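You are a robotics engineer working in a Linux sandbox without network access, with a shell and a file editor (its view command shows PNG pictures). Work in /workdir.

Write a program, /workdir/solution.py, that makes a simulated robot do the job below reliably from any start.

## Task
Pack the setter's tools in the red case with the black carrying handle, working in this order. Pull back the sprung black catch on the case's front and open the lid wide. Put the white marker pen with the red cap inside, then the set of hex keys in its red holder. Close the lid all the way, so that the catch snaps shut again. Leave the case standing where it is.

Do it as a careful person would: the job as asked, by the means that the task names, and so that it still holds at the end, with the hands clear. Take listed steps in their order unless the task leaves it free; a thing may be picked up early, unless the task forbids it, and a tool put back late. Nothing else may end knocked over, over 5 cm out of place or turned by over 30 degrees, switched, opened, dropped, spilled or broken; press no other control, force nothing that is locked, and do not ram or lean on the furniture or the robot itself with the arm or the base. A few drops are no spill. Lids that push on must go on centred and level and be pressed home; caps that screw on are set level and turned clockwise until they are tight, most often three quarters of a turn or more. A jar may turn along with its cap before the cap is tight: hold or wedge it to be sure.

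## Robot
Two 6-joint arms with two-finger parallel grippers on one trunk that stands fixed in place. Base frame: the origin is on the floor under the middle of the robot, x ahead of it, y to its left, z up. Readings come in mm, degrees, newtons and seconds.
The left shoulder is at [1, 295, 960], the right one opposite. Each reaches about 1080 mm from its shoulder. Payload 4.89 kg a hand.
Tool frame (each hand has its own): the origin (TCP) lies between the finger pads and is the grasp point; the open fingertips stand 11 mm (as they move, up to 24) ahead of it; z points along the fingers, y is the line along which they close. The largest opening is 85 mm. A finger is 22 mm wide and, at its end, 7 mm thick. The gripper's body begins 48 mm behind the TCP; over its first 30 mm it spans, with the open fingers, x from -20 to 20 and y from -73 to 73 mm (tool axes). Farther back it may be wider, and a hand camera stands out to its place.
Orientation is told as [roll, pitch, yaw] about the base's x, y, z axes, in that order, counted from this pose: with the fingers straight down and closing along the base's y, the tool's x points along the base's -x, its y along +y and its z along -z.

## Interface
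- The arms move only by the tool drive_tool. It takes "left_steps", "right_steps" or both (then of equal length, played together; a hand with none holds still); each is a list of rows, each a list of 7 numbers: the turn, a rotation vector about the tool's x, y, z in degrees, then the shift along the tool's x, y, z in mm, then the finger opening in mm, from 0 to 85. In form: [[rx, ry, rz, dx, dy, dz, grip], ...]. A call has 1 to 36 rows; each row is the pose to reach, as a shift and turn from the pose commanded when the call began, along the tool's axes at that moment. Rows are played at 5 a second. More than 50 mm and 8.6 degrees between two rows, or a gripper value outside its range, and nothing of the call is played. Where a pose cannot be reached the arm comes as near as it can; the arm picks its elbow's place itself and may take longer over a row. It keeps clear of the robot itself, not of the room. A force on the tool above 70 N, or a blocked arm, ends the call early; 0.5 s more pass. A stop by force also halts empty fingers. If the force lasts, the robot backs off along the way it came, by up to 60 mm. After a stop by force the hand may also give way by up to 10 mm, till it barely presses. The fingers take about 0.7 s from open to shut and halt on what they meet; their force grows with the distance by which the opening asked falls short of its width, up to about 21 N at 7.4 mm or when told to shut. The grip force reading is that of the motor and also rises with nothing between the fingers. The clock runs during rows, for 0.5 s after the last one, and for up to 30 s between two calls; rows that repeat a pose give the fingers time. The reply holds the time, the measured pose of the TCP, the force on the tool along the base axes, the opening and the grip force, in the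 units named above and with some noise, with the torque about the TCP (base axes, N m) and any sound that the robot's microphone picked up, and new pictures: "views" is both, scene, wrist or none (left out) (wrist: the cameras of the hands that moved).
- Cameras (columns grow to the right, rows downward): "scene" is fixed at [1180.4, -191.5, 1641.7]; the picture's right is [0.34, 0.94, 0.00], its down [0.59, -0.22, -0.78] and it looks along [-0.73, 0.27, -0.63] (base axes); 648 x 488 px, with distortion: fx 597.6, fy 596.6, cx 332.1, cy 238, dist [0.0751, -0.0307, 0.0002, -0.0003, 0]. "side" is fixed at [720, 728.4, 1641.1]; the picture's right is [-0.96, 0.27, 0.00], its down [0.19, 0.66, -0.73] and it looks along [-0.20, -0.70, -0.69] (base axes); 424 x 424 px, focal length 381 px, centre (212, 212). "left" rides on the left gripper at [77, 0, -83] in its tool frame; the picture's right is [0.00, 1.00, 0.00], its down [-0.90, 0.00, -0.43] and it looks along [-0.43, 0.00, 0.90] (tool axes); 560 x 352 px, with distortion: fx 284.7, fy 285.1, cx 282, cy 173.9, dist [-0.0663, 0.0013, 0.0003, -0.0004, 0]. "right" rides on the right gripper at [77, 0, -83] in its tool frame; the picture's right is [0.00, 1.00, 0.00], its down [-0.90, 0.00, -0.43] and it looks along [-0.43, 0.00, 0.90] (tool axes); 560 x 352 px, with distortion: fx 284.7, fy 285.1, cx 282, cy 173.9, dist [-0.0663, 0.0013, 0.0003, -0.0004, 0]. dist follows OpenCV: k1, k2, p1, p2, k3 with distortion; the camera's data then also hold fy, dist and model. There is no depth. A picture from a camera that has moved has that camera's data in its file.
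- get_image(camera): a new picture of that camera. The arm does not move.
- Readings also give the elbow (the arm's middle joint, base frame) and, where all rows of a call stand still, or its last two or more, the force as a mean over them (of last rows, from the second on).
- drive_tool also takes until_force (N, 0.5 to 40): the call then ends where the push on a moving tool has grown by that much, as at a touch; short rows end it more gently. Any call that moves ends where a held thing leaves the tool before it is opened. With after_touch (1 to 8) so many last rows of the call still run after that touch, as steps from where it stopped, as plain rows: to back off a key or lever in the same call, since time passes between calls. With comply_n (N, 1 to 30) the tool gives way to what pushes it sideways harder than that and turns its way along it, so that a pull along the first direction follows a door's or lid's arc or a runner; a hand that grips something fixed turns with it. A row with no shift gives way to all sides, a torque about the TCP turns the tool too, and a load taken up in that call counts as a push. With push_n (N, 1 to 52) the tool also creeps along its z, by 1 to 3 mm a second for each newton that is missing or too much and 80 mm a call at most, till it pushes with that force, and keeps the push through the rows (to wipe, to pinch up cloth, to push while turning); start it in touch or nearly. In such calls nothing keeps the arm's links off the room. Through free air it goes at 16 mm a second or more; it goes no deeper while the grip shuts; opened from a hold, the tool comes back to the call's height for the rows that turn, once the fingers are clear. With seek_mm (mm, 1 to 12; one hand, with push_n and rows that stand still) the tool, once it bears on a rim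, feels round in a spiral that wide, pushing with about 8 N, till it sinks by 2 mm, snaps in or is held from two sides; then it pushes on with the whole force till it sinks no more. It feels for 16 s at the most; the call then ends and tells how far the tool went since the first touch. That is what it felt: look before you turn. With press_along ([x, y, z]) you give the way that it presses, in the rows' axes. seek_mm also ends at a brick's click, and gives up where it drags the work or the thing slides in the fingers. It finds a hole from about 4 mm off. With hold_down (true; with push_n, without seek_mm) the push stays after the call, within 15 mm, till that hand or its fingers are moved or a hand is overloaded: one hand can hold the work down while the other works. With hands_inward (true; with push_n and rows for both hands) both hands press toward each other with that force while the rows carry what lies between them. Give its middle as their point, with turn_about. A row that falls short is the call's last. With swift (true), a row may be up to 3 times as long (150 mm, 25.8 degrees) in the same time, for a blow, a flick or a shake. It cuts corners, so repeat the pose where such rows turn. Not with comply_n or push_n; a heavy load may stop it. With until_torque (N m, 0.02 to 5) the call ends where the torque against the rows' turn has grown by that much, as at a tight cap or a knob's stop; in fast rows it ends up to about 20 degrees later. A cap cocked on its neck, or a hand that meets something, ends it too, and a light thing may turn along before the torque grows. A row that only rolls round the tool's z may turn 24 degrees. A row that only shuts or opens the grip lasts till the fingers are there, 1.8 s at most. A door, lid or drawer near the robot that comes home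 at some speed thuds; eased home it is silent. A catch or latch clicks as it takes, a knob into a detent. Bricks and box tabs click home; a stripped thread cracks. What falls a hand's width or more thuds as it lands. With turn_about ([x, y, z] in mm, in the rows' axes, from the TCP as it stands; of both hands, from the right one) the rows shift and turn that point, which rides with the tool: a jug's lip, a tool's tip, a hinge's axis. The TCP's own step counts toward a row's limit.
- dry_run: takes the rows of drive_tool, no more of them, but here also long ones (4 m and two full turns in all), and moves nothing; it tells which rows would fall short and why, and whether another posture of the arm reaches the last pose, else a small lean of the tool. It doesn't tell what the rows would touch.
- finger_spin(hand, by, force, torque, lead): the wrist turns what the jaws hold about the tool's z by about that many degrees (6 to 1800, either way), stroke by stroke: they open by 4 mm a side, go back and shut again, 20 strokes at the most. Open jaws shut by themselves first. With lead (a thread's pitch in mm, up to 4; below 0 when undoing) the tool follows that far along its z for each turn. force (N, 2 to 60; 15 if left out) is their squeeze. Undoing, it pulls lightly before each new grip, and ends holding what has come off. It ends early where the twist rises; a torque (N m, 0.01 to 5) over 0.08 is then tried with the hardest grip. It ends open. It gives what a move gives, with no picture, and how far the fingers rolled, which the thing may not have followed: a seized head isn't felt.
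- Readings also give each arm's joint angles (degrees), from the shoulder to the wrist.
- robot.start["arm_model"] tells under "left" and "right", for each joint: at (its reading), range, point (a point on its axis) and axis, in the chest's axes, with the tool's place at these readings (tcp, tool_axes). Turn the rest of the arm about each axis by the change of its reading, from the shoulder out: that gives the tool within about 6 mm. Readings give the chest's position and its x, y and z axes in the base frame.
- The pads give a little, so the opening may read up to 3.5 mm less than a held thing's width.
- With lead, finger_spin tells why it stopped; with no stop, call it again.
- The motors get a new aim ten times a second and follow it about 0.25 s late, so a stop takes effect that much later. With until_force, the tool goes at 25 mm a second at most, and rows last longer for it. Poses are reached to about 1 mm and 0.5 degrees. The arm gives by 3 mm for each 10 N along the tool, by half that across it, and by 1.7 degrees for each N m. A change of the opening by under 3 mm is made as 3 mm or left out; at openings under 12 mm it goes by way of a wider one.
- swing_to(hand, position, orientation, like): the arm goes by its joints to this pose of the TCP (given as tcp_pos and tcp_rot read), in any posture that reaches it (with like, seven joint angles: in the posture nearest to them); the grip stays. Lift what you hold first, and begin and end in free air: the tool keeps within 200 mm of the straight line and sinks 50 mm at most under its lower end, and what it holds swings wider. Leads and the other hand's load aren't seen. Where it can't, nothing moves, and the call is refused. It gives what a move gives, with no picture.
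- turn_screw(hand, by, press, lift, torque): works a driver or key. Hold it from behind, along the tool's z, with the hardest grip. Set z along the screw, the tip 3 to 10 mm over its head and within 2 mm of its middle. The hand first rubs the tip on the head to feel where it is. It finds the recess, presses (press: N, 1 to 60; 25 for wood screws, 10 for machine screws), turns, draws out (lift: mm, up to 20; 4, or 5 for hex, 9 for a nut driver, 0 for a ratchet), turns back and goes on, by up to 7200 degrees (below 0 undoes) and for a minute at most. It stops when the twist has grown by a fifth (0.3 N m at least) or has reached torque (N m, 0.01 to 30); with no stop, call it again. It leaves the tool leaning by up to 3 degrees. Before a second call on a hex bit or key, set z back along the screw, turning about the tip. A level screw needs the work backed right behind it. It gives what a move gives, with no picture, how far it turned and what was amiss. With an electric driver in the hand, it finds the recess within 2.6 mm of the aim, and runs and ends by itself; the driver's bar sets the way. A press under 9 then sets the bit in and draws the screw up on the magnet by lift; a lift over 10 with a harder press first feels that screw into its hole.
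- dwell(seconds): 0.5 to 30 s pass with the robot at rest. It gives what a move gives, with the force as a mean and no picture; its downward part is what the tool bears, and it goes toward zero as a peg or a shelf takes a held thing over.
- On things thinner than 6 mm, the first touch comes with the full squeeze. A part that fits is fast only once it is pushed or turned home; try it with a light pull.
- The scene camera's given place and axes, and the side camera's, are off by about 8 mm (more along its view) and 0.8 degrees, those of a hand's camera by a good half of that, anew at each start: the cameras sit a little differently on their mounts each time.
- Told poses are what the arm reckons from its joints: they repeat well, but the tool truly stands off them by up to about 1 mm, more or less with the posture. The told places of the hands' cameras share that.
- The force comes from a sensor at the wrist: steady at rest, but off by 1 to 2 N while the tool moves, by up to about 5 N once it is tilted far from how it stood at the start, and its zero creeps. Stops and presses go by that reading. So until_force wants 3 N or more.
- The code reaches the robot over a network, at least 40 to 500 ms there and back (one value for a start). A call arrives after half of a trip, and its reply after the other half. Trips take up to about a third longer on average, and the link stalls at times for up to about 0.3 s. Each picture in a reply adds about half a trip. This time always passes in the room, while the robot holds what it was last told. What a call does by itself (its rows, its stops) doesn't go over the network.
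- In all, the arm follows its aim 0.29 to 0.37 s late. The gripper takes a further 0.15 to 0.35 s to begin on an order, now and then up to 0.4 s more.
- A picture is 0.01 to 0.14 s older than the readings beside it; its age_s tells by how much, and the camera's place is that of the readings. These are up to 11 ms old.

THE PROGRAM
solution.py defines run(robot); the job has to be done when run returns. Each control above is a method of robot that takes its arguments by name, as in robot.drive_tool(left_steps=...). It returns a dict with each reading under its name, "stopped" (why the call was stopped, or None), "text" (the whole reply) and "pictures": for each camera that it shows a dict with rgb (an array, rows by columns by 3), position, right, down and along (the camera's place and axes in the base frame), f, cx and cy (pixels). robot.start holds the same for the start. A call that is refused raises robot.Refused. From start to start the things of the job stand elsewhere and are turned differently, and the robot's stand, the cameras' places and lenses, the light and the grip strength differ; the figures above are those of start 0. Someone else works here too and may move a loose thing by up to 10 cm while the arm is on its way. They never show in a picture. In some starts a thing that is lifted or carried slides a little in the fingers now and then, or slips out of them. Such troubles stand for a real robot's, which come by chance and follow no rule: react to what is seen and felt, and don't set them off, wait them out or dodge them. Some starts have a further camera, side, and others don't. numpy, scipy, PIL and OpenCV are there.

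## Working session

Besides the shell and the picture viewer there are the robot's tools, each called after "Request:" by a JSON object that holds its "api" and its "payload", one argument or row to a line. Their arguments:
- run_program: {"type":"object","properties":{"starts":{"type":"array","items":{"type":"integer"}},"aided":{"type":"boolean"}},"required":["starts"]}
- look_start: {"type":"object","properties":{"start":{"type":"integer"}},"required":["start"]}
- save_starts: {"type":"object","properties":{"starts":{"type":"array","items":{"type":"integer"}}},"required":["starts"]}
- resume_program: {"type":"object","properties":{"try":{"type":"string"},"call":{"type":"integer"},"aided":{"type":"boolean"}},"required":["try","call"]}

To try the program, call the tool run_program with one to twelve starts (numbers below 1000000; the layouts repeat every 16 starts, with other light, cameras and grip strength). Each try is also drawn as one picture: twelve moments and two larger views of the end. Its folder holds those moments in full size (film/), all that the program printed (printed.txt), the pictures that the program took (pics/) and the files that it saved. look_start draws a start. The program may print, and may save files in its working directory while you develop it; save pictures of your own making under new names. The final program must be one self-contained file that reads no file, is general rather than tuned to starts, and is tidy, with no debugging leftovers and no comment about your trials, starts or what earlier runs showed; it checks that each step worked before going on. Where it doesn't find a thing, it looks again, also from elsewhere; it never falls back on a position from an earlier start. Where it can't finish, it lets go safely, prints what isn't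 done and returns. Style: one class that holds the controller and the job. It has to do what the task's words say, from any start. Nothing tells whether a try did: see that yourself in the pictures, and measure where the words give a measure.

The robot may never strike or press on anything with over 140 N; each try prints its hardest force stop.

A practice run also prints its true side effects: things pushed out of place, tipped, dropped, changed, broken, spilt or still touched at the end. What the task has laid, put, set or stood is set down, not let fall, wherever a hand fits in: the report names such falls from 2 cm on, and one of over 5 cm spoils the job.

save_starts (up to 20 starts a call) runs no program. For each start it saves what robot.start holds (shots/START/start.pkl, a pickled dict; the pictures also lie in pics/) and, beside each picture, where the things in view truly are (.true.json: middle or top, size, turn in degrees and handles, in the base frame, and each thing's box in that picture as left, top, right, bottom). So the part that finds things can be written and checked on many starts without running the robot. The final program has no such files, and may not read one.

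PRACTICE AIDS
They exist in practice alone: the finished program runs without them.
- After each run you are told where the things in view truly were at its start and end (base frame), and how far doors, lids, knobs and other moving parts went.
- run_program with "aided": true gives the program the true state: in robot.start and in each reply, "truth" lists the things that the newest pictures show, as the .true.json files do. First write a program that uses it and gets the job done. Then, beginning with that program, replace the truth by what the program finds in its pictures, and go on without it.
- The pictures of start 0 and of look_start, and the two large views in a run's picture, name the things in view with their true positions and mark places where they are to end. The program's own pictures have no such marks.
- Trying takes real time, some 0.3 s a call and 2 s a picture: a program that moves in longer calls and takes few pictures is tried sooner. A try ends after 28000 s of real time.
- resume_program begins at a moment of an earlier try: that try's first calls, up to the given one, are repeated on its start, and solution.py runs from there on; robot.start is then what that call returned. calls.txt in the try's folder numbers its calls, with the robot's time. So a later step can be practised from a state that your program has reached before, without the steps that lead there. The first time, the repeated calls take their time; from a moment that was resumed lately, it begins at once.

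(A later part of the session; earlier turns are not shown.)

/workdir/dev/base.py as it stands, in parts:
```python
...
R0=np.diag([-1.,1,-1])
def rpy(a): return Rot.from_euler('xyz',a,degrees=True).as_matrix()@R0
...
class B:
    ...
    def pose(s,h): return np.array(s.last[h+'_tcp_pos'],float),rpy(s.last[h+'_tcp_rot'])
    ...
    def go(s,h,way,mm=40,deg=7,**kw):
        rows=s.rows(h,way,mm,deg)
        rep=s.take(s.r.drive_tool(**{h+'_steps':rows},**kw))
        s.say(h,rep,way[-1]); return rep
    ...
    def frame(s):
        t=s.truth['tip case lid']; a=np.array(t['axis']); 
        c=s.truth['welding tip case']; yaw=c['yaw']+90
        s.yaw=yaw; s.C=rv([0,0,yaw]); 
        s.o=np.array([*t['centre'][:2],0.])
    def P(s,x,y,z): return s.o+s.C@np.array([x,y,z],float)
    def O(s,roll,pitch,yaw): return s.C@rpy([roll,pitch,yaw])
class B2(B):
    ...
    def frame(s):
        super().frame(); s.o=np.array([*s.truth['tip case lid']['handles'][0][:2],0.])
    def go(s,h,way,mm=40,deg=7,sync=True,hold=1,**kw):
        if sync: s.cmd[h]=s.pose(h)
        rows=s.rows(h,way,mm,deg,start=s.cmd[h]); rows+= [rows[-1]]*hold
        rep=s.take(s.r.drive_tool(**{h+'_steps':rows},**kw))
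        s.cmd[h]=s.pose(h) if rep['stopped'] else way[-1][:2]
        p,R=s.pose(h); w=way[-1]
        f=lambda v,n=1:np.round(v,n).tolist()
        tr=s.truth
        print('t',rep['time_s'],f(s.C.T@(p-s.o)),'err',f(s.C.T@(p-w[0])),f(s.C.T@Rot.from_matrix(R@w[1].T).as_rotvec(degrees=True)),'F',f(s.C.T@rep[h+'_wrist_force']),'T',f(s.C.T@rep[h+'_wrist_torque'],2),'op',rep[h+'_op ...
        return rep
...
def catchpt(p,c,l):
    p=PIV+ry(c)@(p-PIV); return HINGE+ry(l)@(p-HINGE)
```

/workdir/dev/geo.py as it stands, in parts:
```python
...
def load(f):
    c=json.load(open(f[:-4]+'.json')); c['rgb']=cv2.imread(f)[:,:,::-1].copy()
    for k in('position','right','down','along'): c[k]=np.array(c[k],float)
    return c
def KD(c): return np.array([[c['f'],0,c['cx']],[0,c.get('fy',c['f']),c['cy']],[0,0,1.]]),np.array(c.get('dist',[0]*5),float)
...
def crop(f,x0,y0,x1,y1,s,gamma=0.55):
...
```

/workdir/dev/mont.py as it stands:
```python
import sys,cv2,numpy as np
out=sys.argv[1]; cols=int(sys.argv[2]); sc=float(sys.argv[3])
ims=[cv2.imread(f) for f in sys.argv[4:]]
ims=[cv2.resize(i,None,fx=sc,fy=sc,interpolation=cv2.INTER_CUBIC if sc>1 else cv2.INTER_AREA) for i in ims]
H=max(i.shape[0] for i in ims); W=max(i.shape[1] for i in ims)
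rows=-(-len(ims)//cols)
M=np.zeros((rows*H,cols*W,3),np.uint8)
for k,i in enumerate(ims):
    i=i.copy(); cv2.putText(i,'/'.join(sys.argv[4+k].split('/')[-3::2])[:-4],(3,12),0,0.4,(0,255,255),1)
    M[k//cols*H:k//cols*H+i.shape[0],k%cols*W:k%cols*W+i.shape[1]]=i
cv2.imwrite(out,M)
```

View /workdir/view/m.png

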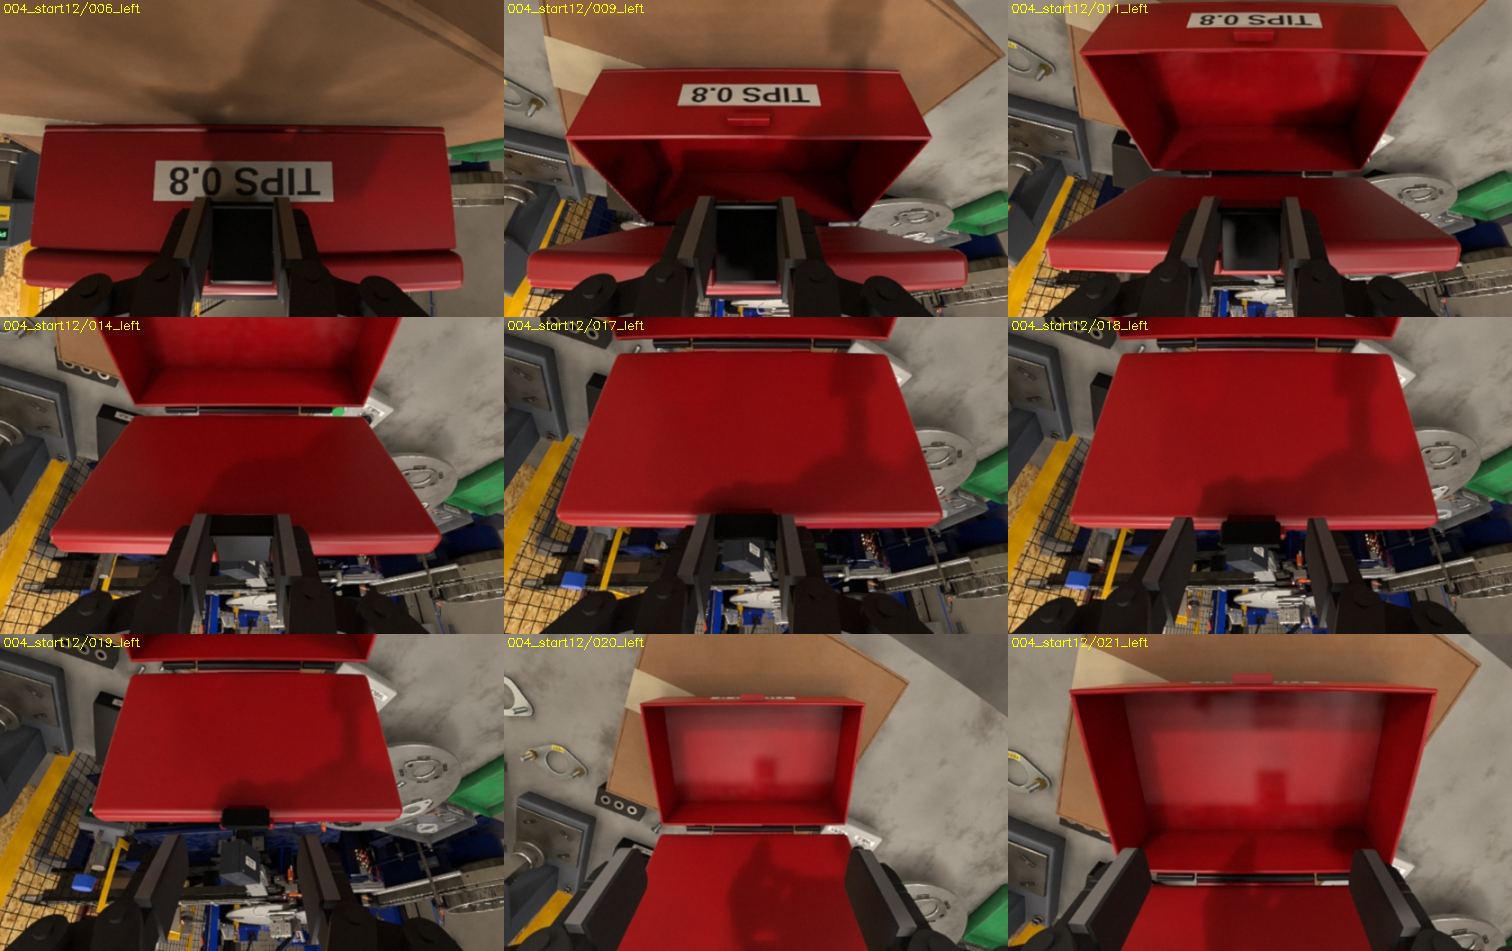

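```bash
cd /workdir; python3 - <<'E'
s=open('dev/base.py').read()
s=s.replace("""print('t',rep['time_s'],f(s.C.T@(p-s.o)),'err',f(s.C.T@(p-w[0])),f(s.C.T@Rot.from_matrix(R@w[1].T).as_rotvec(degrees=True)),'F',f(s.C.T@rep[h+'_wrist_force']),'T',f(s.C.T@rep[h+'_wrist_torque'],2),""","""print('err',f(s.C.T@(p-w[0])),'F',f(s.C.T@rep[h+'_wrist_force']),""")
open('dev/base.py','w').write(s)
E
cat > dev/e4.py <<'E'
GR=24.5
def run(robot):
    b=B2(robot); b.frame()
    h='left'
    p,R=b.pose('right')
    b.go('right',[(np.array([380,-380,1300.]),R)])
    pitch=-55
    R=rpy([0,pitch,0]); tip=np.array([-79,0,996.]); tcp=tip-24*R[:,2]
    G=np.array([-82,0,998.]); gt=R.T@(G-tcp)
    def at(c,l,pitch,g=0):
        Q=rpy([0,pitch,0]); return (b.P(*(catchpt(G,c,l)-Q@gt)),b.C@Q,g)
    b.go(h,[(b.P(*(tcp+[-30,0,80])),b.C@R,50)])
    b.go(h,[(b.P(*(tcp+[-20,0,10])),b.C@R,50)])
    b.go(h,[(b.P(*tcp),b.C@R,50)],mm=10)
    b.go(h,[(b.P(*tcp),b.C@R,0)],sync=False)
    b.go(h,[at(c,0,pitch+c) for c in (5,10,15,20,25)],sync=False)
    b.go(h,[at(25,3,pitch+25+3),at(23,6,pitch+29)]+[at(c,l,pitch+c+l) for c,l in ((18,9),(12,12),(6,15),(0,18))],sync=False,views='scene')
    b.go(h,[at(0,18,-37,GR)],sync=False,hold=3,views='scene')
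    for l in (37,57,77,97):
        b.go(h,[at(0,l+k,-37,GR) for k in (-16,-12,-8,-4,0)],sync=False,hold=2,views='both' if l==97 else 'scene')
    b.go(h,[(*b.cmd[h],50)],sync=False,hold=5,views='scene')
    p,Q=b.cmd[h]
    b.go(h,[(p-40*Q[:,2],Q,50)],views='scene')
    b.o=np.array([*b.truth['tip case lid']['pivot'][:2],0])-b.C@[74,0,0]
    b.go(h,[at(0,100,-37,50)],mm=10)
    b.go(h,[at(0,100,-37,GR)],sync=False,hold=3,views='both')
    for l in (80,60):
        b.go(h,[at(100-l-k,l+k,-37,GR) for k in (16,12,8,4,0)],sync=False,hold=2,views='scene')
    for l in (40,20,0):
        b.go(h,[at(40,l+k,-37-13*(60-l-k)/60,GR) for k in (16,12,8,4,0)],sync=False,hold=2,views='both' if l==0 else 'scene')
    b.go(h,[(*b.cmd[h],50)],sync=False,hold=5,views='both')
    p,Q=b.cmd[h]
    b.go(h,[(p-40*Q[:,2],Q,50)],views='scene')
E
cat dev/base.py dev/e4.py > solution.py
```

```text
(no output)
```

Request:
{"api": "run_program", "payload": {
  "starts": [1],
  "aided": true
}}

```text
start 1: the program ran to its end; ended at 56 s after 23 calls; force stops 0; side effects: none; picture: runs/005_start1/film.png
truly, at the start (base frame, mm): tip case lid middle [694.0, 53.0, 1026.0], turned to -0.0 degrees (shut 0.0, open 100.0); marker pen middle [695.0, 254.0, 829.0], turned 26.0 degrees; welding tip case middle [696.0, 53.0, 983.0], turned -98.0 degrees; hex key set middle [662.0, -542.0, 834.0], turned 63.0 degrees; tip case catch middle [617.0, 64.0, 1003.0], turned to -0.0 degrees (shut 0.0, open 40.0)
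truly, at the end (base frame, mm): tip case lid middle [694.0, 57.0, 1026.0], turned to -0.0 degrees (shut 0.0, open 100.0); marker pen middle [695.0, 254.0, 829.0], turned 26.0 degrees; welding tip case middle [695.0, 56.0, 983.0], turned -98.0 degrees; hex key set middle [662.0, -542.0, 834.0], turned 63.0 degrees; tip case catch middle [616.0, 68.0, 1003.0], turned to -0.0 degrees (shut 0.0, open 40.0); taped carton middle [700.0, 0.0, 885.0], turned -90.0 degrees; round table index button middle [831.0, 241.0, 865.0], slid to -0.0 (shut 0.0, open 4.0); round table power switch middle [831.0, 302.0, 872.0], turned to 0.0 degrees (shut 0.0, open 90.0); stud middle [888.0, 120.0, 831.0], turned 175.0 degrees; stud middle [899.0, 111.0, 841.0], turned 88.0 degrees; stud middle [911.0, 125.0, 840.0], turned -87.0 degrees; stud middle [903.0, 120.0, 831.0], turned -5.0 degrees; steel cup middle [910.0, 120.0, 845.0], turned -90.0 degrees; stud middle [917.0, 119.0, 831.0], turned 175.0 degrees; stud middle [932.0, 120.0, 831.0], turned -5.0 degrees
truly, parts that move: tip case lid turns from 0 (shut) to 100 (open) degrees: -0 at the start, -0 to 100 on the way, -0 at the end; tip case catch turns from 0 (shut) to 40 (open) degrees: -0 at the start, -0 to 40 on the way, -0 at the end; round table index button slides from 0 (shut) to 4 (open) mm: -0 at the start, -0 to -0 on the way, -0 at the end; round table power switch turns from 0 (shut) to 90 (open) degrees: 0 at the start, 0 to 0 on the way, 0 at the end; gauge plunger slides from 0 (shut) to 70 (open) mm: 0 at the start, 0 to 0 on the way, 0 at the end
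err [-0.7, 0.5, -0.1] F [-0.2, -0.0, 0.5] op 85.3 0.1 lid -0.0 -0.0 [696.0, 53.0, 983.0]  []
err [-0.4, -0.2, 0.5] F [0.1, -1.9, 2.5] op 50.4 0.1 lid -0.0 -0.0 [696.0, 53.0, 983.0]  []
err [-0.2, -0.1, -0.4] F [0.3, -1.8, 2.4] op 50.4 0.1 lid -0.0 -0.0 [696.0, 53.0, 983.0]  []
err [0.7, 0.6, 0.5] F [0.8, -1.1, 2.4] op 50.4 0.0 lid -0.0 -0.0 [696.0, 53.0, 983.0]  []
err [0.6, 0.6, 0.5] F [0.1, -1.2, 2.5] op 28.0 44.7 lid -0.0 0.0 [696.0, 54.0, 983.0]  []
err [0.5, -0.0, 0.3] F [2.0, -0.8, 2.0] op 28.0 45.0 lid 0.0 24.3 [696.0, 54.0, 983.0]  []
err [-0.2, 0.3, 0.3] F [0.5, -1.3, -0.4] op 28.0 44.9 lid 17.9 -0.0 [696.0, 54.0, 983.0]  []
err [-0.3, 0.2, -0.1] F [-0.0, -1.1, -0.3] op 28.0 19.2 lid 17.7 -0.0 [696.0, 54.0, 983.0]  []
err [-0.2, 0.2, -0.7] F [1.0, -1.3, -1.9] op 28.0 19.2 lid 36.5 -0.0 [697.0, 54.0, 983.0]  []
err [-0.4, 0.4, 0.6] F [-0.5, -1.7, 1.7] op 28.0 18.1 lid 56.7 -0.0 [697.0, 55.0, 983.0]  []
err [-1.0, -0.1, 1.6] F [-1.4, -0.6, 4.0] op 28.0 18.2 lid 75.8 -0.0 [699.0, 54.0, 983.0]  []
err [-0.2, 0.1, 4.1] F [-0.2, -3.3, 7.7] op 28.0 18.4 lid 95.9 -0.0 [699.0, 54.0, 983.0]  []
err [-0.4, 0.2, 4.6] F [-0.0, -1.2, 1.2] op 50.4 0.1 lid 100.0 -0.0 [699.0, 54.0, 983.0]  []
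err [1.4, -0.2, -3.9] F [0.2, -1.0, 0.8] op 50.4 0.1 lid 100.0 -0.0 [699.0, 54.0, 983.0]  []
err [-0.6, 0.7, 0.2] F [0.4, -1.6, 1.2] op 50.4 0.0 lid 100.0 -0.0 [699.0, 54.0, 983.0]  []
err [-0.6, 0.3, 0.5] F [0.3, -1.1, 1.3] op 28.0 17.6 lid 99.9 -0.0 [700.0, 55.0, 983.0]  []
err [-0.4, 0.3, -0.3] F [0.9, -2.6, 1.2] op 28.0 18.1 lid 79.9 18.7 [700.0, 55.0, 983.0]  []
err [-0.6, 0.7, 0.2] F [0.7, -0.8, 1.4] op 28.0 17.6 lid 60.5 37.9 [699.0, 56.0, 983.0]  []
err [-1.0, 0.8, 0.3] F [1.3, -2.0, 1.0] op 28.0 17.4 lid 40.3 40.0 [698.0, 57.0, 983.0]  []
err [-1.0, 0.8, 0.2] F [1.6, -0.7, 0.7] op 28.0 18.1 lid 20.5 40.0 [697.0, 57.0, 983.0]  []
err [-1.1, 0.5, 0.5] F [0.9, -1.6, 1.6] op 28.0 17.7 lid 0.5 40.0 [696.0, 56.0, 983.0]  ['heard: click']
err [-1.1, 0.5, 0.6] F [0.5, -1.3, 1.5] op 50.8 0.0 lid -0.0 -0.0 [695.0, 56.0, 983.0]  []
err [0.0, -0.2, -0.2] F [1.3, -1.7, 1.1] op 50.8 0.1 lid -0.0 -0.0 [695.0, 56.0, 983.0]  []
```

```bash
cd /workdir; cat runs/005*/printed.txt | head -12
```

```text
err [-0.7, 0.5, -0.1] F [-0.2, -0.0, 0.5] op 85.3 0.1 lid -0.0 -0.0 [696.0, 53.0, 983.0]  []
err [-0.4, -0.2, 0.5] F [0.1, -1.9, 2.5] op 50.4 0.1 lid -0.0 -0.0 [696.0, 53.0, 983.0]  []
err [-0.2, -0.1, -0.4] F [0.3, -1.8, 2.4] op 50.4 0.1 lid -0.0 -0.0 [696.0, 53.0, 983.0]  []
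err [0.7, 0.6, 0.5] F [0.8, -1.1, 2.4] op 50.4 0.0 lid -0.0 -0.0 [696.0, 53.0, 983.0]  []
err [0.6, 0.6, 0.5] F [0.1, -1.2, 2.5] op 28.0 44.7 lid -0.0 0.0 [696.0, 54.0, 983.0]  []
err [0.5, -0.0, 0.3] F [2.0, -0.8, 2.0] op 28.0 45.0 lid 0.0 24.3 [696.0, 54.0, 983.0]  []
err [-0.2, 0.3, 0.3] F [0.5, -1.3, -0.4] op 28.0 44.9 lid 17.9 -0.0 [696.0, 54.0, 983.0]  []
err [-0.3, 0.2, -0.1] F [-0.0, -1.1, -0.3] op 28.0 19.2 lid 17.7 -0.0 [696.0, 54.0, 983.0]  []
err [-0.2, 0.2, -0.7] F [1.0, -1.3, -1.9] op 28.0 19.2 lid 36.5 -0.0 [697.0, 54.0, 983.0]  []
err [-0.4, 0.4, 0.6] F [-0.5, -1.7, 1.7] op 28.0 18.1 lid 56.7 -0.0 [697.0, 55.0, 983.0]  []
err [-1.0, -0.1, 1.6] F [-1.4, -0.6, 4.0] op 28.0 18.2 lid 75.8 -0.0 [699.0, 54.0, 983.0]  []
err [-0.2, 0.1, 4.1] F [-0.2, -3.3, 7.7] op 28.0 18.4 lid 95.9 -0.0 [699.0, 54.0, 983.0]  []
```

```bash
cd /workdir; cat > dev/e5.py <<'E'
def run(robot):
    b=B2(robot); b.frame()
    r=robot.dry_run(right_steps=[[0,0,0,-300,0,0,85],[0,0,0,-900,0,0,85]]); print({k:v for k,v in r.items() if k not in('truth',)})
    for h,n in (('left','marker pen'),('right','hex key set')):
        t=b.truth[n]; c=np.array(t['centre']); yaw=(t['yaw']+90)%180-90
        R=rpy([0,0,yaw])
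        b.go(h,[(c+[0,0,300],R,85)],views='wrist')
        b.go(h,[(c+[0,0,120],R,85)],views='wrist')
        b.go(h,[(c+[0,0,50],R,50)],views='wrist')
        rep=b.go(h,[(c+[0,0,0],R,50)],mm=10,until_force=5)
        print(rep[h+'_tcp_pos'])
        p,_=b.pose(h)
        b.go(h,[(p+[0,0,5],R,50)])
        b.go(h,[(*b.cmd[h],0)],hold=2)
        b.go(h,[(c+[0,0,120],R,0)],views='wrist')
    b.go('left',[(np.array([500,300,1250.]),rpy([0,0,0]))])
    b.go('right',[(np.array([500,-300,1250.]),rpy([0,0,0]))])
    b.go('left',[(np.array([450,100,1300.]),rpy([0,0,0]))],views='both')
    b.go('right',[(np.array([450,-100,1250.]),rpy([0,0,0])),(np.array([450,-100,1250.]),rpy([0,-60,90]))],views='both')
E
cat dev/base.py dev/e5.py > solution.py
```

```text
(no output)
```

Request:
{"api": "run_program", "payload": {
  "starts": [6],
  "aided": true
}}

```text
start 6: the program ran to its end; ended at 41 s after 19 calls; force stops 0; side effects: hex keys is still touched; paint marker is still touched; picture: runs/006_start6/film.png
truly, at the start (base frame, mm): tip case lid middle [662.0, 17.0, 1026.0], turned to -0.0 degrees (shut 0.0, open 100.0); marker pen middle [666.0, 334.0, 829.0], turned -23.0 degrees; welding tip case middle [664.0, 17.0, 983.0], turned -79.0 degrees; hex key set middle [515.0, -305.0, 834.0], turned -164.0 degrees; tip case catch middle [585.0, 2.0, 1003.0], turned to -0.0 degrees (shut 0.0, open 40.0); taped carton middle [650.0, 0.0, 885.0], turned -90.0 degrees
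truly, at the end (base frame, mm): tip case lid middle [662.0, 17.0, 1026.0], turned to -0.0 degrees (shut 0.0, open 100.0); marker pen middle [450.0, 99.0, 1283.0], turned 0.0 degrees; welding tip case middle [664.0, 17.0, 983.0], turned -79.0 degrees; hex key set middle [450.0, -90.0, 1244.0], turned -89.0 degrees; tip case catch middle [585.0, 2.0, 1003.0], turned to -0.0 degrees (shut 0.0, open 40.0); taped carton middle [650.0, 0.0, 885.0], turned -90.0 degrees
truly, parts that move: tip case lid turns from 0 (shut) to 100 (open) degrees: -0 at the start, -0 to -0 on the way, -0 at the end; tip case catch turns from 0 (shut) to 40 (open) degrees: -0 at the start, -0 to -0 on the way, -0 at the end; round table power switch turns from 0 (shut) to 90 (open) degrees: 0 at the start, 0 to 0 on the way, 0 at the end; round table index button slides from 0 (shut) to 4 (open) mm: -0 at the start, -0 to -0 on the way, -0 at the end; small round table turns from 0 (shut) to 360 (open) degrees: -0 at the start, -0 to -0 on the way, -0 at the end
{'stopped': None, 'text': 'right hand would fall short: row 2 (row 2: joint 3 at its end (1 is at the shoulder); short by 551.0 mm and 0.0 degrees; no clear posture reaches the last pose from here)', 'right hand would fall short': 'row 2 (row 2: joint 3 at its end (1 is at the shoulder); short by 551.0 mm and 0.0 degrees; no clear posture reaches the last pose from here)', 'pictures': {}}
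err [0.5, 0.3, 0.1] F [-0.3, -0.3, 0.2] op 85.2 0.0 lid -0.0 -0.0 [664.0, 17.0, 983.0]  []
err [1.0, 0.2, -0.4] F [-0.5, -0.6, 0.5] op 85.2 0.0 lid -0.0 -0.0 [664.0, 17.0, 983.0]  []
err [-0.7, -0.4, 0.4] F [-0.5, 0.8, 0.3] op 50.3 0.1 lid -0.0 -0.0 [664.0, 17.0, 983.0]  []
err [0.5, 0.4, 12.0] F [-1.0, -0.3, 1.9] op 50.3 0.0 lid -0.0 -0.0 [664.0, 17.0, 983.0] stopped in row 6 (left hand): the force on the tool changed by as much as was asked; the commanded pose now lies on the row's line, as far along as the tool got []
[666.4, 334.5, 841.0]
err [-0.5, -0.5, -0.4] F [0.1, -0.3, -0.2] op 50.3 0.0 lid -0.0 -0.0 [664.0, 17.0, 983.0]  []
err [-0.3, -0.0, -0.3] F [0.1, -0.4, -0.3] op 16.3 38.7 lid -0.0 -0.0 [664.0, 17.0, 983.0]  []
err [0.2, -0.0, 0.7] F [-0.2, -0.1, -0.4] op 16.3 38.8 lid -0.0 -0.0 [664.0, 17.0, 983.0]  []
err [-0.4, -0.2, 0.6] F [0.0, -0.3, 0.1] op 85.2 0.0 lid -0.0 -0.0 [664.0, 17.0, 983.0]  []
err [-0.8, 0.3, 0.2] F [0.2, -0.2, 0.1] op 85.2 0.1 lid -0.0 -0.0 [664.0, 17.0, 983.0]  []
err [0.8, -0.2, -0.7] F [-0.0, 0.5, 0.1] op 50.0 0.1 lid -0.0 -0.0 [664.0, 17.0, 983.0]  []
err [0.3, 0.0, 7.0] F [0.7, 0.4, 1.2] op 50.0 0.0 lid -0.0 -0.0 [664.0, 17.0, 983.0] stopped in row 6 (right hand): the force on the tool changed by as much as was asked; the commanded pose now lies on the row's line, as far along as the tool got []
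[515.3, -304.9, 841.0]
err [-0.2, -0.1, 0.2] F [-0.0, -0.1, -0.6] op 50.3 0.1 lid -0.0 -0.0 [664.0, 17.0, 983.0]  []
err [-0.1, 0.0, 0.2] F [-0.9, 0.7, 0.9] op 36.0 37.9 lid -0.0 -0.0 [664.0, 17.0, 983.0]  []
err [-0.3, 0.1, -0.4] F [0.5, 0.5, -1.7] op 36.0 38.3 lid -0.0 -0.0 [664.0, 17.0, 983.0]  []
err [-0.0, 0.4, 0.2] F [0.3, -0.1, -0.1] op 16.3 38.8 lid -0.0 -0.0 [664.0, 17.0, 983.0]  []
err [0.9, 0.2, 0.0] F [0.3, -0.3, -1.9] op 36.0 38.2 lid -0.0 -0.0 [664.0, 17.0, 983.0]  []
err [-0.9, -0.3, -0.2] F [-0.1, -0.1, -0.3] op 16.3 38.8 lid -0.0 -0.0 [664.0, 17.0, 983.0]  []
err [-0.1, -0.4, -0.1] F [-1.0, 2.8, -2.7] op 36.0 38.6 lid -0.0 -0.0 [664.0, 17.0, 983.0]  []
```

```bash
cd /workdir; d=$(ls -d runs/*_start6 | tail -1); head -c 1500 $d/printed.txt; python3 dev/mont.py view/m.png 3 0.9 $(ls $d/pics/*{left,right}.png | grep -v 000_ | sort) $(ls $d/pics/*scene.png | tail -1)
```

```text
{'stopped': None, 'text': 'right hand would fall short: row 2 (row 2: joint 3 at its end (1 is at the shoulder); short by 551.0 mm and 0.0 degrees; no clear posture reaches the last pose from here)', 'right hand would fall short': 'row 2 (row 2: joint 3 at its end (1 is at the shoulder); short by 551.0 mm and 0.0 degrees; no clear posture reaches the last pose from here)', 'pictures': {}}
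err [0.5, 0.3, 0.1] F [-0.3, -0.3, 0.2] op 85.2 0.0 lid -0.0 -0.0 [664.0, 17.0, 983.0]  []
err [1.0, 0.2, -0.4] F [-0.5, -0.6, 0.5] op 85.2 0.0 lid -0.0 -0.0 [664.0, 17.0, 983.0]  []
err [-0.7, -0.4, 0.4] F [-0.5, 0.8, 0.3] op 50.3 0.1 lid -0.0 -0.0 [664.0, 17.0, 983.0]  []
err [0.5, 0.4, 12.0] F [-1.0, -0.3, 1.9] op 50.3 0.0 lid -0.0 -0.0 [664.0, 17.0, 983.0] stopped in row 6 (left hand): the force on the tool changed by as much as was asked; the commanded pose now lies on the row's line, as far along as the tool got []
[666.4, 334.5, 841.0]
err [-0.5, -0.5, -0.4] F [0.1, -0.3, -0.2] op 50.3 0.0 lid -0.0 -0.0 [664.0, 17.0, 983.0]  []
err [-0.3, -0.0, -0.3] F [0.1, -0.4, -0.3] op 16.3 38.7 lid -0.0 -0.0 [664.0, 17.0, 983.0]  []
err [0.2, -0.0, 0.7] F [-0.2, -0.1, -0.4] op 16.3 38.8 lid -0.0 -0.0 [664.0, 17.0, 983.0]  []
err [-0.4, -0.2, 0.6] F [0.0, -0.3, 0.1] op 85.2 0.0 lid -0.0 -0.0 [664.0, 17.0, 983.0]  []
err [-0.8, 0.3, 0.2] F [0.2, -0.2, 0.1] op 85.2 0.1 lid -0.0 -0.0 [664.0, 17.0, 983.0]  []
err [0.8, -0.2, -0.7] F [-0.0, 0.5, 0.1] op 50.0 0.1 lid -0.0 -0.0 [664.0, 17.0, 983.0]  []
e
```

View /workdir/view/m.png

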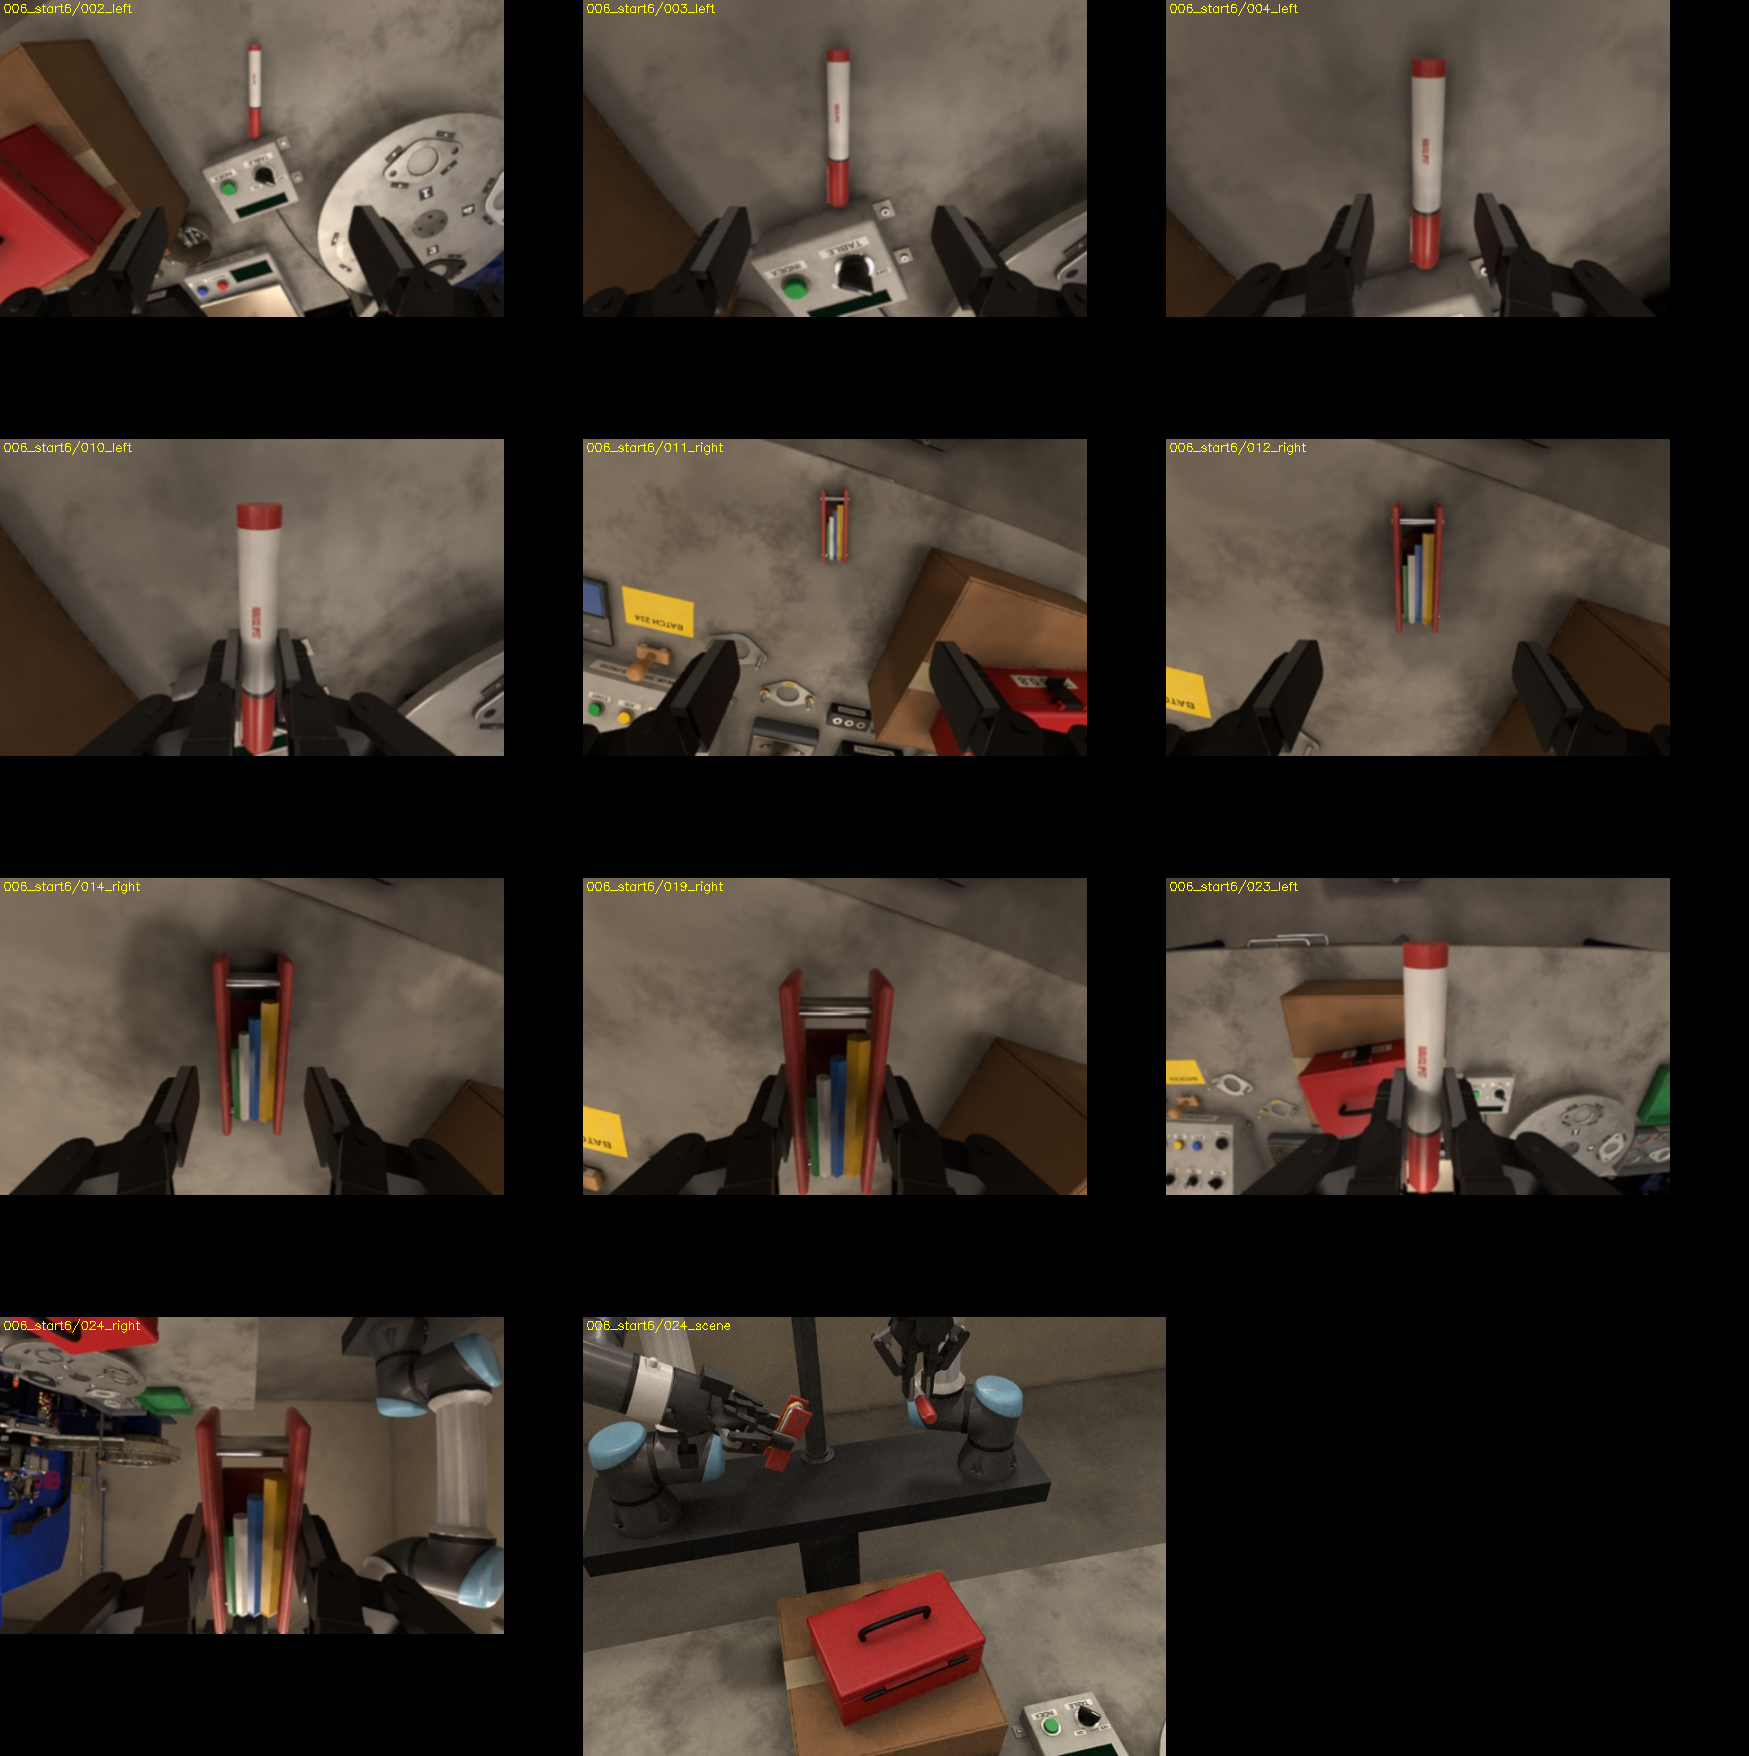

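```bash
cd /workdir; python3 -c "
import sys; sys.path.insert(0,'dev')
from geo import *
d='runs/002_start1/pics/'
ims=[cv2.imread(d+f'{k:03d}_left.png') for k in (0,2,3,5,9,13,15)]
cv2.imwrite('view/mx.png',np.max(ims,0))
a=crop('view/mx.png',60,215,200,352,4,0.6); b=crop('view/mx.png',365,215,505,352,4,0.6)
def pr(P):
    q=np.array(P,float)-[77,0,-83]; s,c=0.43,0.903
    M=np.array([[0,1,0],[-c,0,-s],[-s,0,c]])
    K,D=KD(load(d+'000_left.png'))
    return cv2.projectPoints(q@M.T,np.zeros(3),np.zeros(3),K,D)[0][:,0]
for im,x0,sg in((a,60,-1),(b,365,1)):
    P=[(x,sg*y,z) for x in(-11,11) for y in (42.65,49.65) for z in (11,-26.5)]
    for u,v in pr(P): cv2.circle(im,(int((u-x0+.5)*4),int((v-215+.5)*4)),2,(0,255,0),-1)
cv2.imwrite('view/m.png',np.hstack([a,b]))
import pickle
from scipy.spatial.transform import Rotation as Rot
for i in (0,1,2):
  s=pickle.load(open(f'shots/{i}/start.pkl','rb'))
  for h in('left','right'):
    R=Rot.from_euler('xyz',s[h+'_tcp_rot'],degrees=True).as_matrix()@np.diag([-1,1,-1]); c=s['pictures'][h]
    print(np.round(R.T@(c['position']-s[h+'_tcp_pos']),1),np.round(R.T@c['along'],3),c['f'],c['cx'],c['cy'],c['dist'],c['rgb'].shape,s[h+'_opening'])
"; python3 - <<'E'
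import pickle
for i in range(16):
    s=pickle.load(open(f'/workdir/shots/{i}/start.pkl','rb'))['pictures']
    print(i,[(k,c['rgb'].shape[:2],c['f'],c.get('model')) for k,c in s.items()])
E
```

```text
[ 77.   -0.5 -82.8] [-0.43   0.002  0.903] 284.7 282.0 173.9 [-0.0663  0.0013  0.0003 -0.0004  0.    ] (352, 560, 3) 85.3
[ 76.2  -0.7 -83. ] [-0.43   0.001  0.903] 284.7 282.0 173.9 [-0.0663  0.0013  0.0003 -0.0004  0.    ] (352, 560, 3) 85.3
[ 76.3   0.1 -83.3] [-0.43  -0.002  0.903] 284.7 282.0 173.9 [-0.0663  0.0013  0.0003 -0.0004  0.    ] (352, 560, 3) 85.3
[ 76.3   0.4 -83. ] [-0.431 -0.001  0.902] 284.7 282.0 173.9 [-0.0663  0.0013  0.0003 -0.0004  0.    ] (352, 560, 3) 85.3
[ 76.7   0.8 -82.6] [-0.43  -0.     0.903] 284.7 282.0 173.9 [-0.0663  0.0013  0.0003 -0.0004  0.    ] (352, 560, 3) 85.1
[ 78.    0.4 -82.6] [-0.43  -0.001  0.903] 284.7 282.0 173.9 [-0.0663  0.0013  0.0003 -0.0004  0.    ] (352, 560, 3) 85.1
0 [('scene', (488, 648), 597.6, 'radial'), ('right', (352, 560), 284.7, 'radial'), ('left', (352, 560), 284.7, 'radial'), ('side', (424, 424), 380.9, None)]
1 [('scene', (488, 648), 658.0, 'radial'), ('right', (352, 560), 284.7, 'radial'), ('left', (352, 560), 284.7, 'radial'), ('side', (424, 424), 407.4, None)]
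2 [('scene', (488, 648), 658.0, 'radial'), ('right', (352, 560), 284.7, 'radial'), ('left', (352, 560), 284.7, 'radial'), ('side', (424, 424), 486.4, None)]
3 [('scene', (488, 648), 573.5, 'radial'), ('right', (352, 560), 284.7, 'radial'), ('left', (352, 560), 284.7, 'radial'), ('side', (424, 424), 582.5, None)]
4 [('scene', (488, 648), 504.6, 'radial'), ('right', (352, 560), 284.7, 'radial'), ('left', (352, 560), 284.7, 'radial'), ('side', (424, 424), 391.9, None)]
5 [('scene', (488, 648), 600.7, 'radial'), ('right', (352, 560), 284.7, 'radial'), ('left', (352, 560), 284.7, 'radial'), ('side', (424, 424), 560.7, None)]
6 [('scene', (488, 648), 623.3, 'radial'), ('right', (352, 560), 284.7, 'radial'), ('left', (352, 560), 284.7, 'radial'), ('side', (424, 424), 560.9, None)]
7 [('scene', (488, 648), 545.9, 'radial'), ('right', (352, 560), 284.7, 'radial'), ('left', (352, 560), 284.7, 'radial'), ('side', (424, 424), 582.5, None)]
8 [('scene', (488, 648), 537.5, 'radial'), ('right', (352, 560), 284.7, 'radial'), ('left', (352, 560), 284.7, 'radial'), ('side', (424, 424), 428.6, None)]
9 [('scene', (488, 648), 658.0, 'radial'), ('right', (352, 560), 284.7, 'radial'), ('left', (352, 560), 284.7, 'radial'), ('side', (424, 424), 392.8, None)]
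10 [('scene', (488, 648), 551.6, 'radial'), ('right', (352, 560), 284.7, 'radial'), ('left', (352, 560), 284.7, 'radial'), ('side', (424, 424), 442.5, None)]
11 [('scene', (488, 648), 481.5, 'radial'), ('right', (352, 560), 284.7, 'radial'), ('left', (352, 560), 284.7, 'radial'), ('side', (424, 424), 582.5, None)]
12 [('scene', (488, 648), 508.7, 'radial'), ('right', (352, 560), 284.7, 'radial'), ('left', (352, 560), 284.7, 'radial'), ('side', (424, 424), 582.5, None)]
13 [('scene', (488, 648), 482.8, 'radial'), ('right', (352, 560), 284.7, 'radial'), ('left', (352, 560), 284.7, 'radial'), ('side', (424, 424), 514.2, None)]
14 [('scene', (488, 648), 427.3, 'radial'), ('right', (352, 560), 284.7, 'radial'), ('left', (352, 560), 284.7, 'radial'), ('side', (424, 424), 382.6, None)]
15 [('scene', (488, 648), 658.0, 'radial'), ('right', (352, 560), 284.7, 'radial'), ('left', (352, 560), 284.7, 'radial'), ('side', (424, 424), 467.0, None)]
```

View /workdir/view/m.png

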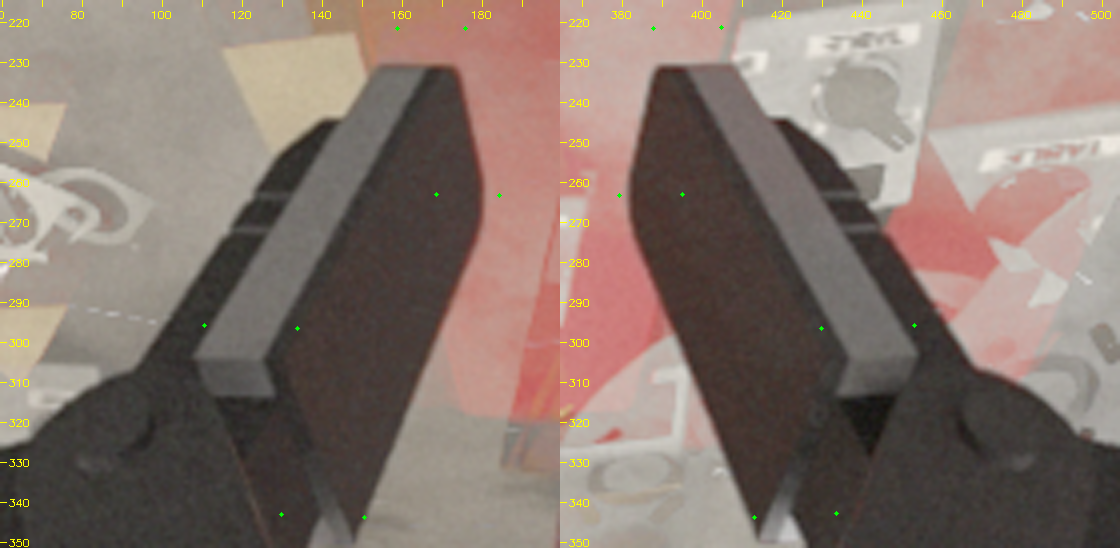

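```bash
cd /workdir; cat > dev/c1.py <<'E'
GR=24.5
def run(robot):
    import builtins
    b=B2(robot); b.frame(); log=[]
    global print
    out=[]; print=lambda *a: out.append(' '.join(map(str,a)))
    def shot(tag,h,way,**kw):
        rep=b.go(h,way,hold=4,views='wrist',**kw)
        log.append(dict(tag=tag,hand=h,pos=rep[h+'_tcp_pos'],rot=rep[h+'_tcp_rot'],op=rep[h+'_opening'],pic=rep['pictures'][h],truth=dict(b.truth)))
    for h in('left','right'):
        s=robot.start
        log.append(dict(tag='start',hand=h,pos=s[h+'_tcp_pos'],rot=s[h+'_tcp_rot'],op=s[h+'_opening'],pic=s['pictures'][h],truth=dict(b.truth)))
    park={h:(np.array([540,sg*360,1220.]),R0,85) for h,sg in(('left',1),('right',-1))}
    for h in park: shot('survey',h,[park[h]])
    main='right' if b.yaw>5 else 'left'; other='left' if main=='right' else 'right'
    for h in(other,main):
        shot('top',h,[(b.P(-120,0,1160),b.O(0,0,0),85)])
        shot('yaw',h,[(b.P(-70,60,1170),b.O(0,-10,-45),85)])
        shot('yaw',h,[(b.P(-70,-60,1170),b.O(0,-10,45),85)])
        shot('slant',h,[(b.P(-130,0,1080),b.O(0,-30,0),85)])
        if h==other: b.go(h,[(b.P(-120,0,1200),b.O(0,0,0),85),park[h]])
    h=main
    pitch=-55
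    R=rpy([0,pitch,0]); tip=np.array([-79,0,996.]); tcp=tip-24*R[:,2]
    G=np.array([-84,0,995.]); gt=R.T@(G-tcp)
    def at(c,l,pitch,g=0):
        Q=rpy([0,pitch,0]); return (b.P(*(catchpt(G,c,l)-Q@gt)),b.C@Q,g)
    shot('front',h,[(b.P(*(tcp-35*R[:,2])),b.C@R,85)])
    b.go(h,[(b.P(*tcp),b.C@R,50)],mm=10,hold=2)
    shot('pinch',h,[(b.P(*tcp),b.C@R,0)],sync=False)
    b.go(h,[at(c,0,pitch+c) for c in (5,10,15,20,25)]+[at(c,l,pitch+c+l) for c,l in ((25,3),(23,6),(18,9),(12,12),(6,15),(0,18))],sync=False)
    b.go(h,[at(0,18,-37,GR)]*2+[at(0,l,-37,GR) for l in np.linspace(21,97,22)],sync=False,hold=2,views='scene')
    b.go(h,[(*b.cmd[h],50)],sync=False,hold=2,views='scene')
    p,Q=b.cmd[h]
    shot('opencatch',h,[(p-50*Q[:,2],Q,85)])
    shot('open',h,[(b.P(-40,0,1180),b.O(0,-10,0),85)])
    shot('open',h,[(b.P(-10,0,1100),b.O(0,-5,30),85)])
    b.go(h,[(b.P(-60,0,1220),b.O(0,-10,0),85),park[h]])
    for h,n in (('left','marker pen'),('right','hex key set')):
        t=b.truth[n]; c=np.array(t['centre']); yaw=(t['yaw']+90)%180-90
        R=rpy([0,0,yaw])
        shot('hover',h,[(c+[0,0,300],R,85),(c+[0,0,150],R,85)])
    pickle.dump(log,open('log.pkl','wb')); open('out.txt','w').write('\n'.join(out))
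E
cat dev/base.py dev/c1.py > solution.py
```

```text
(no output)
```

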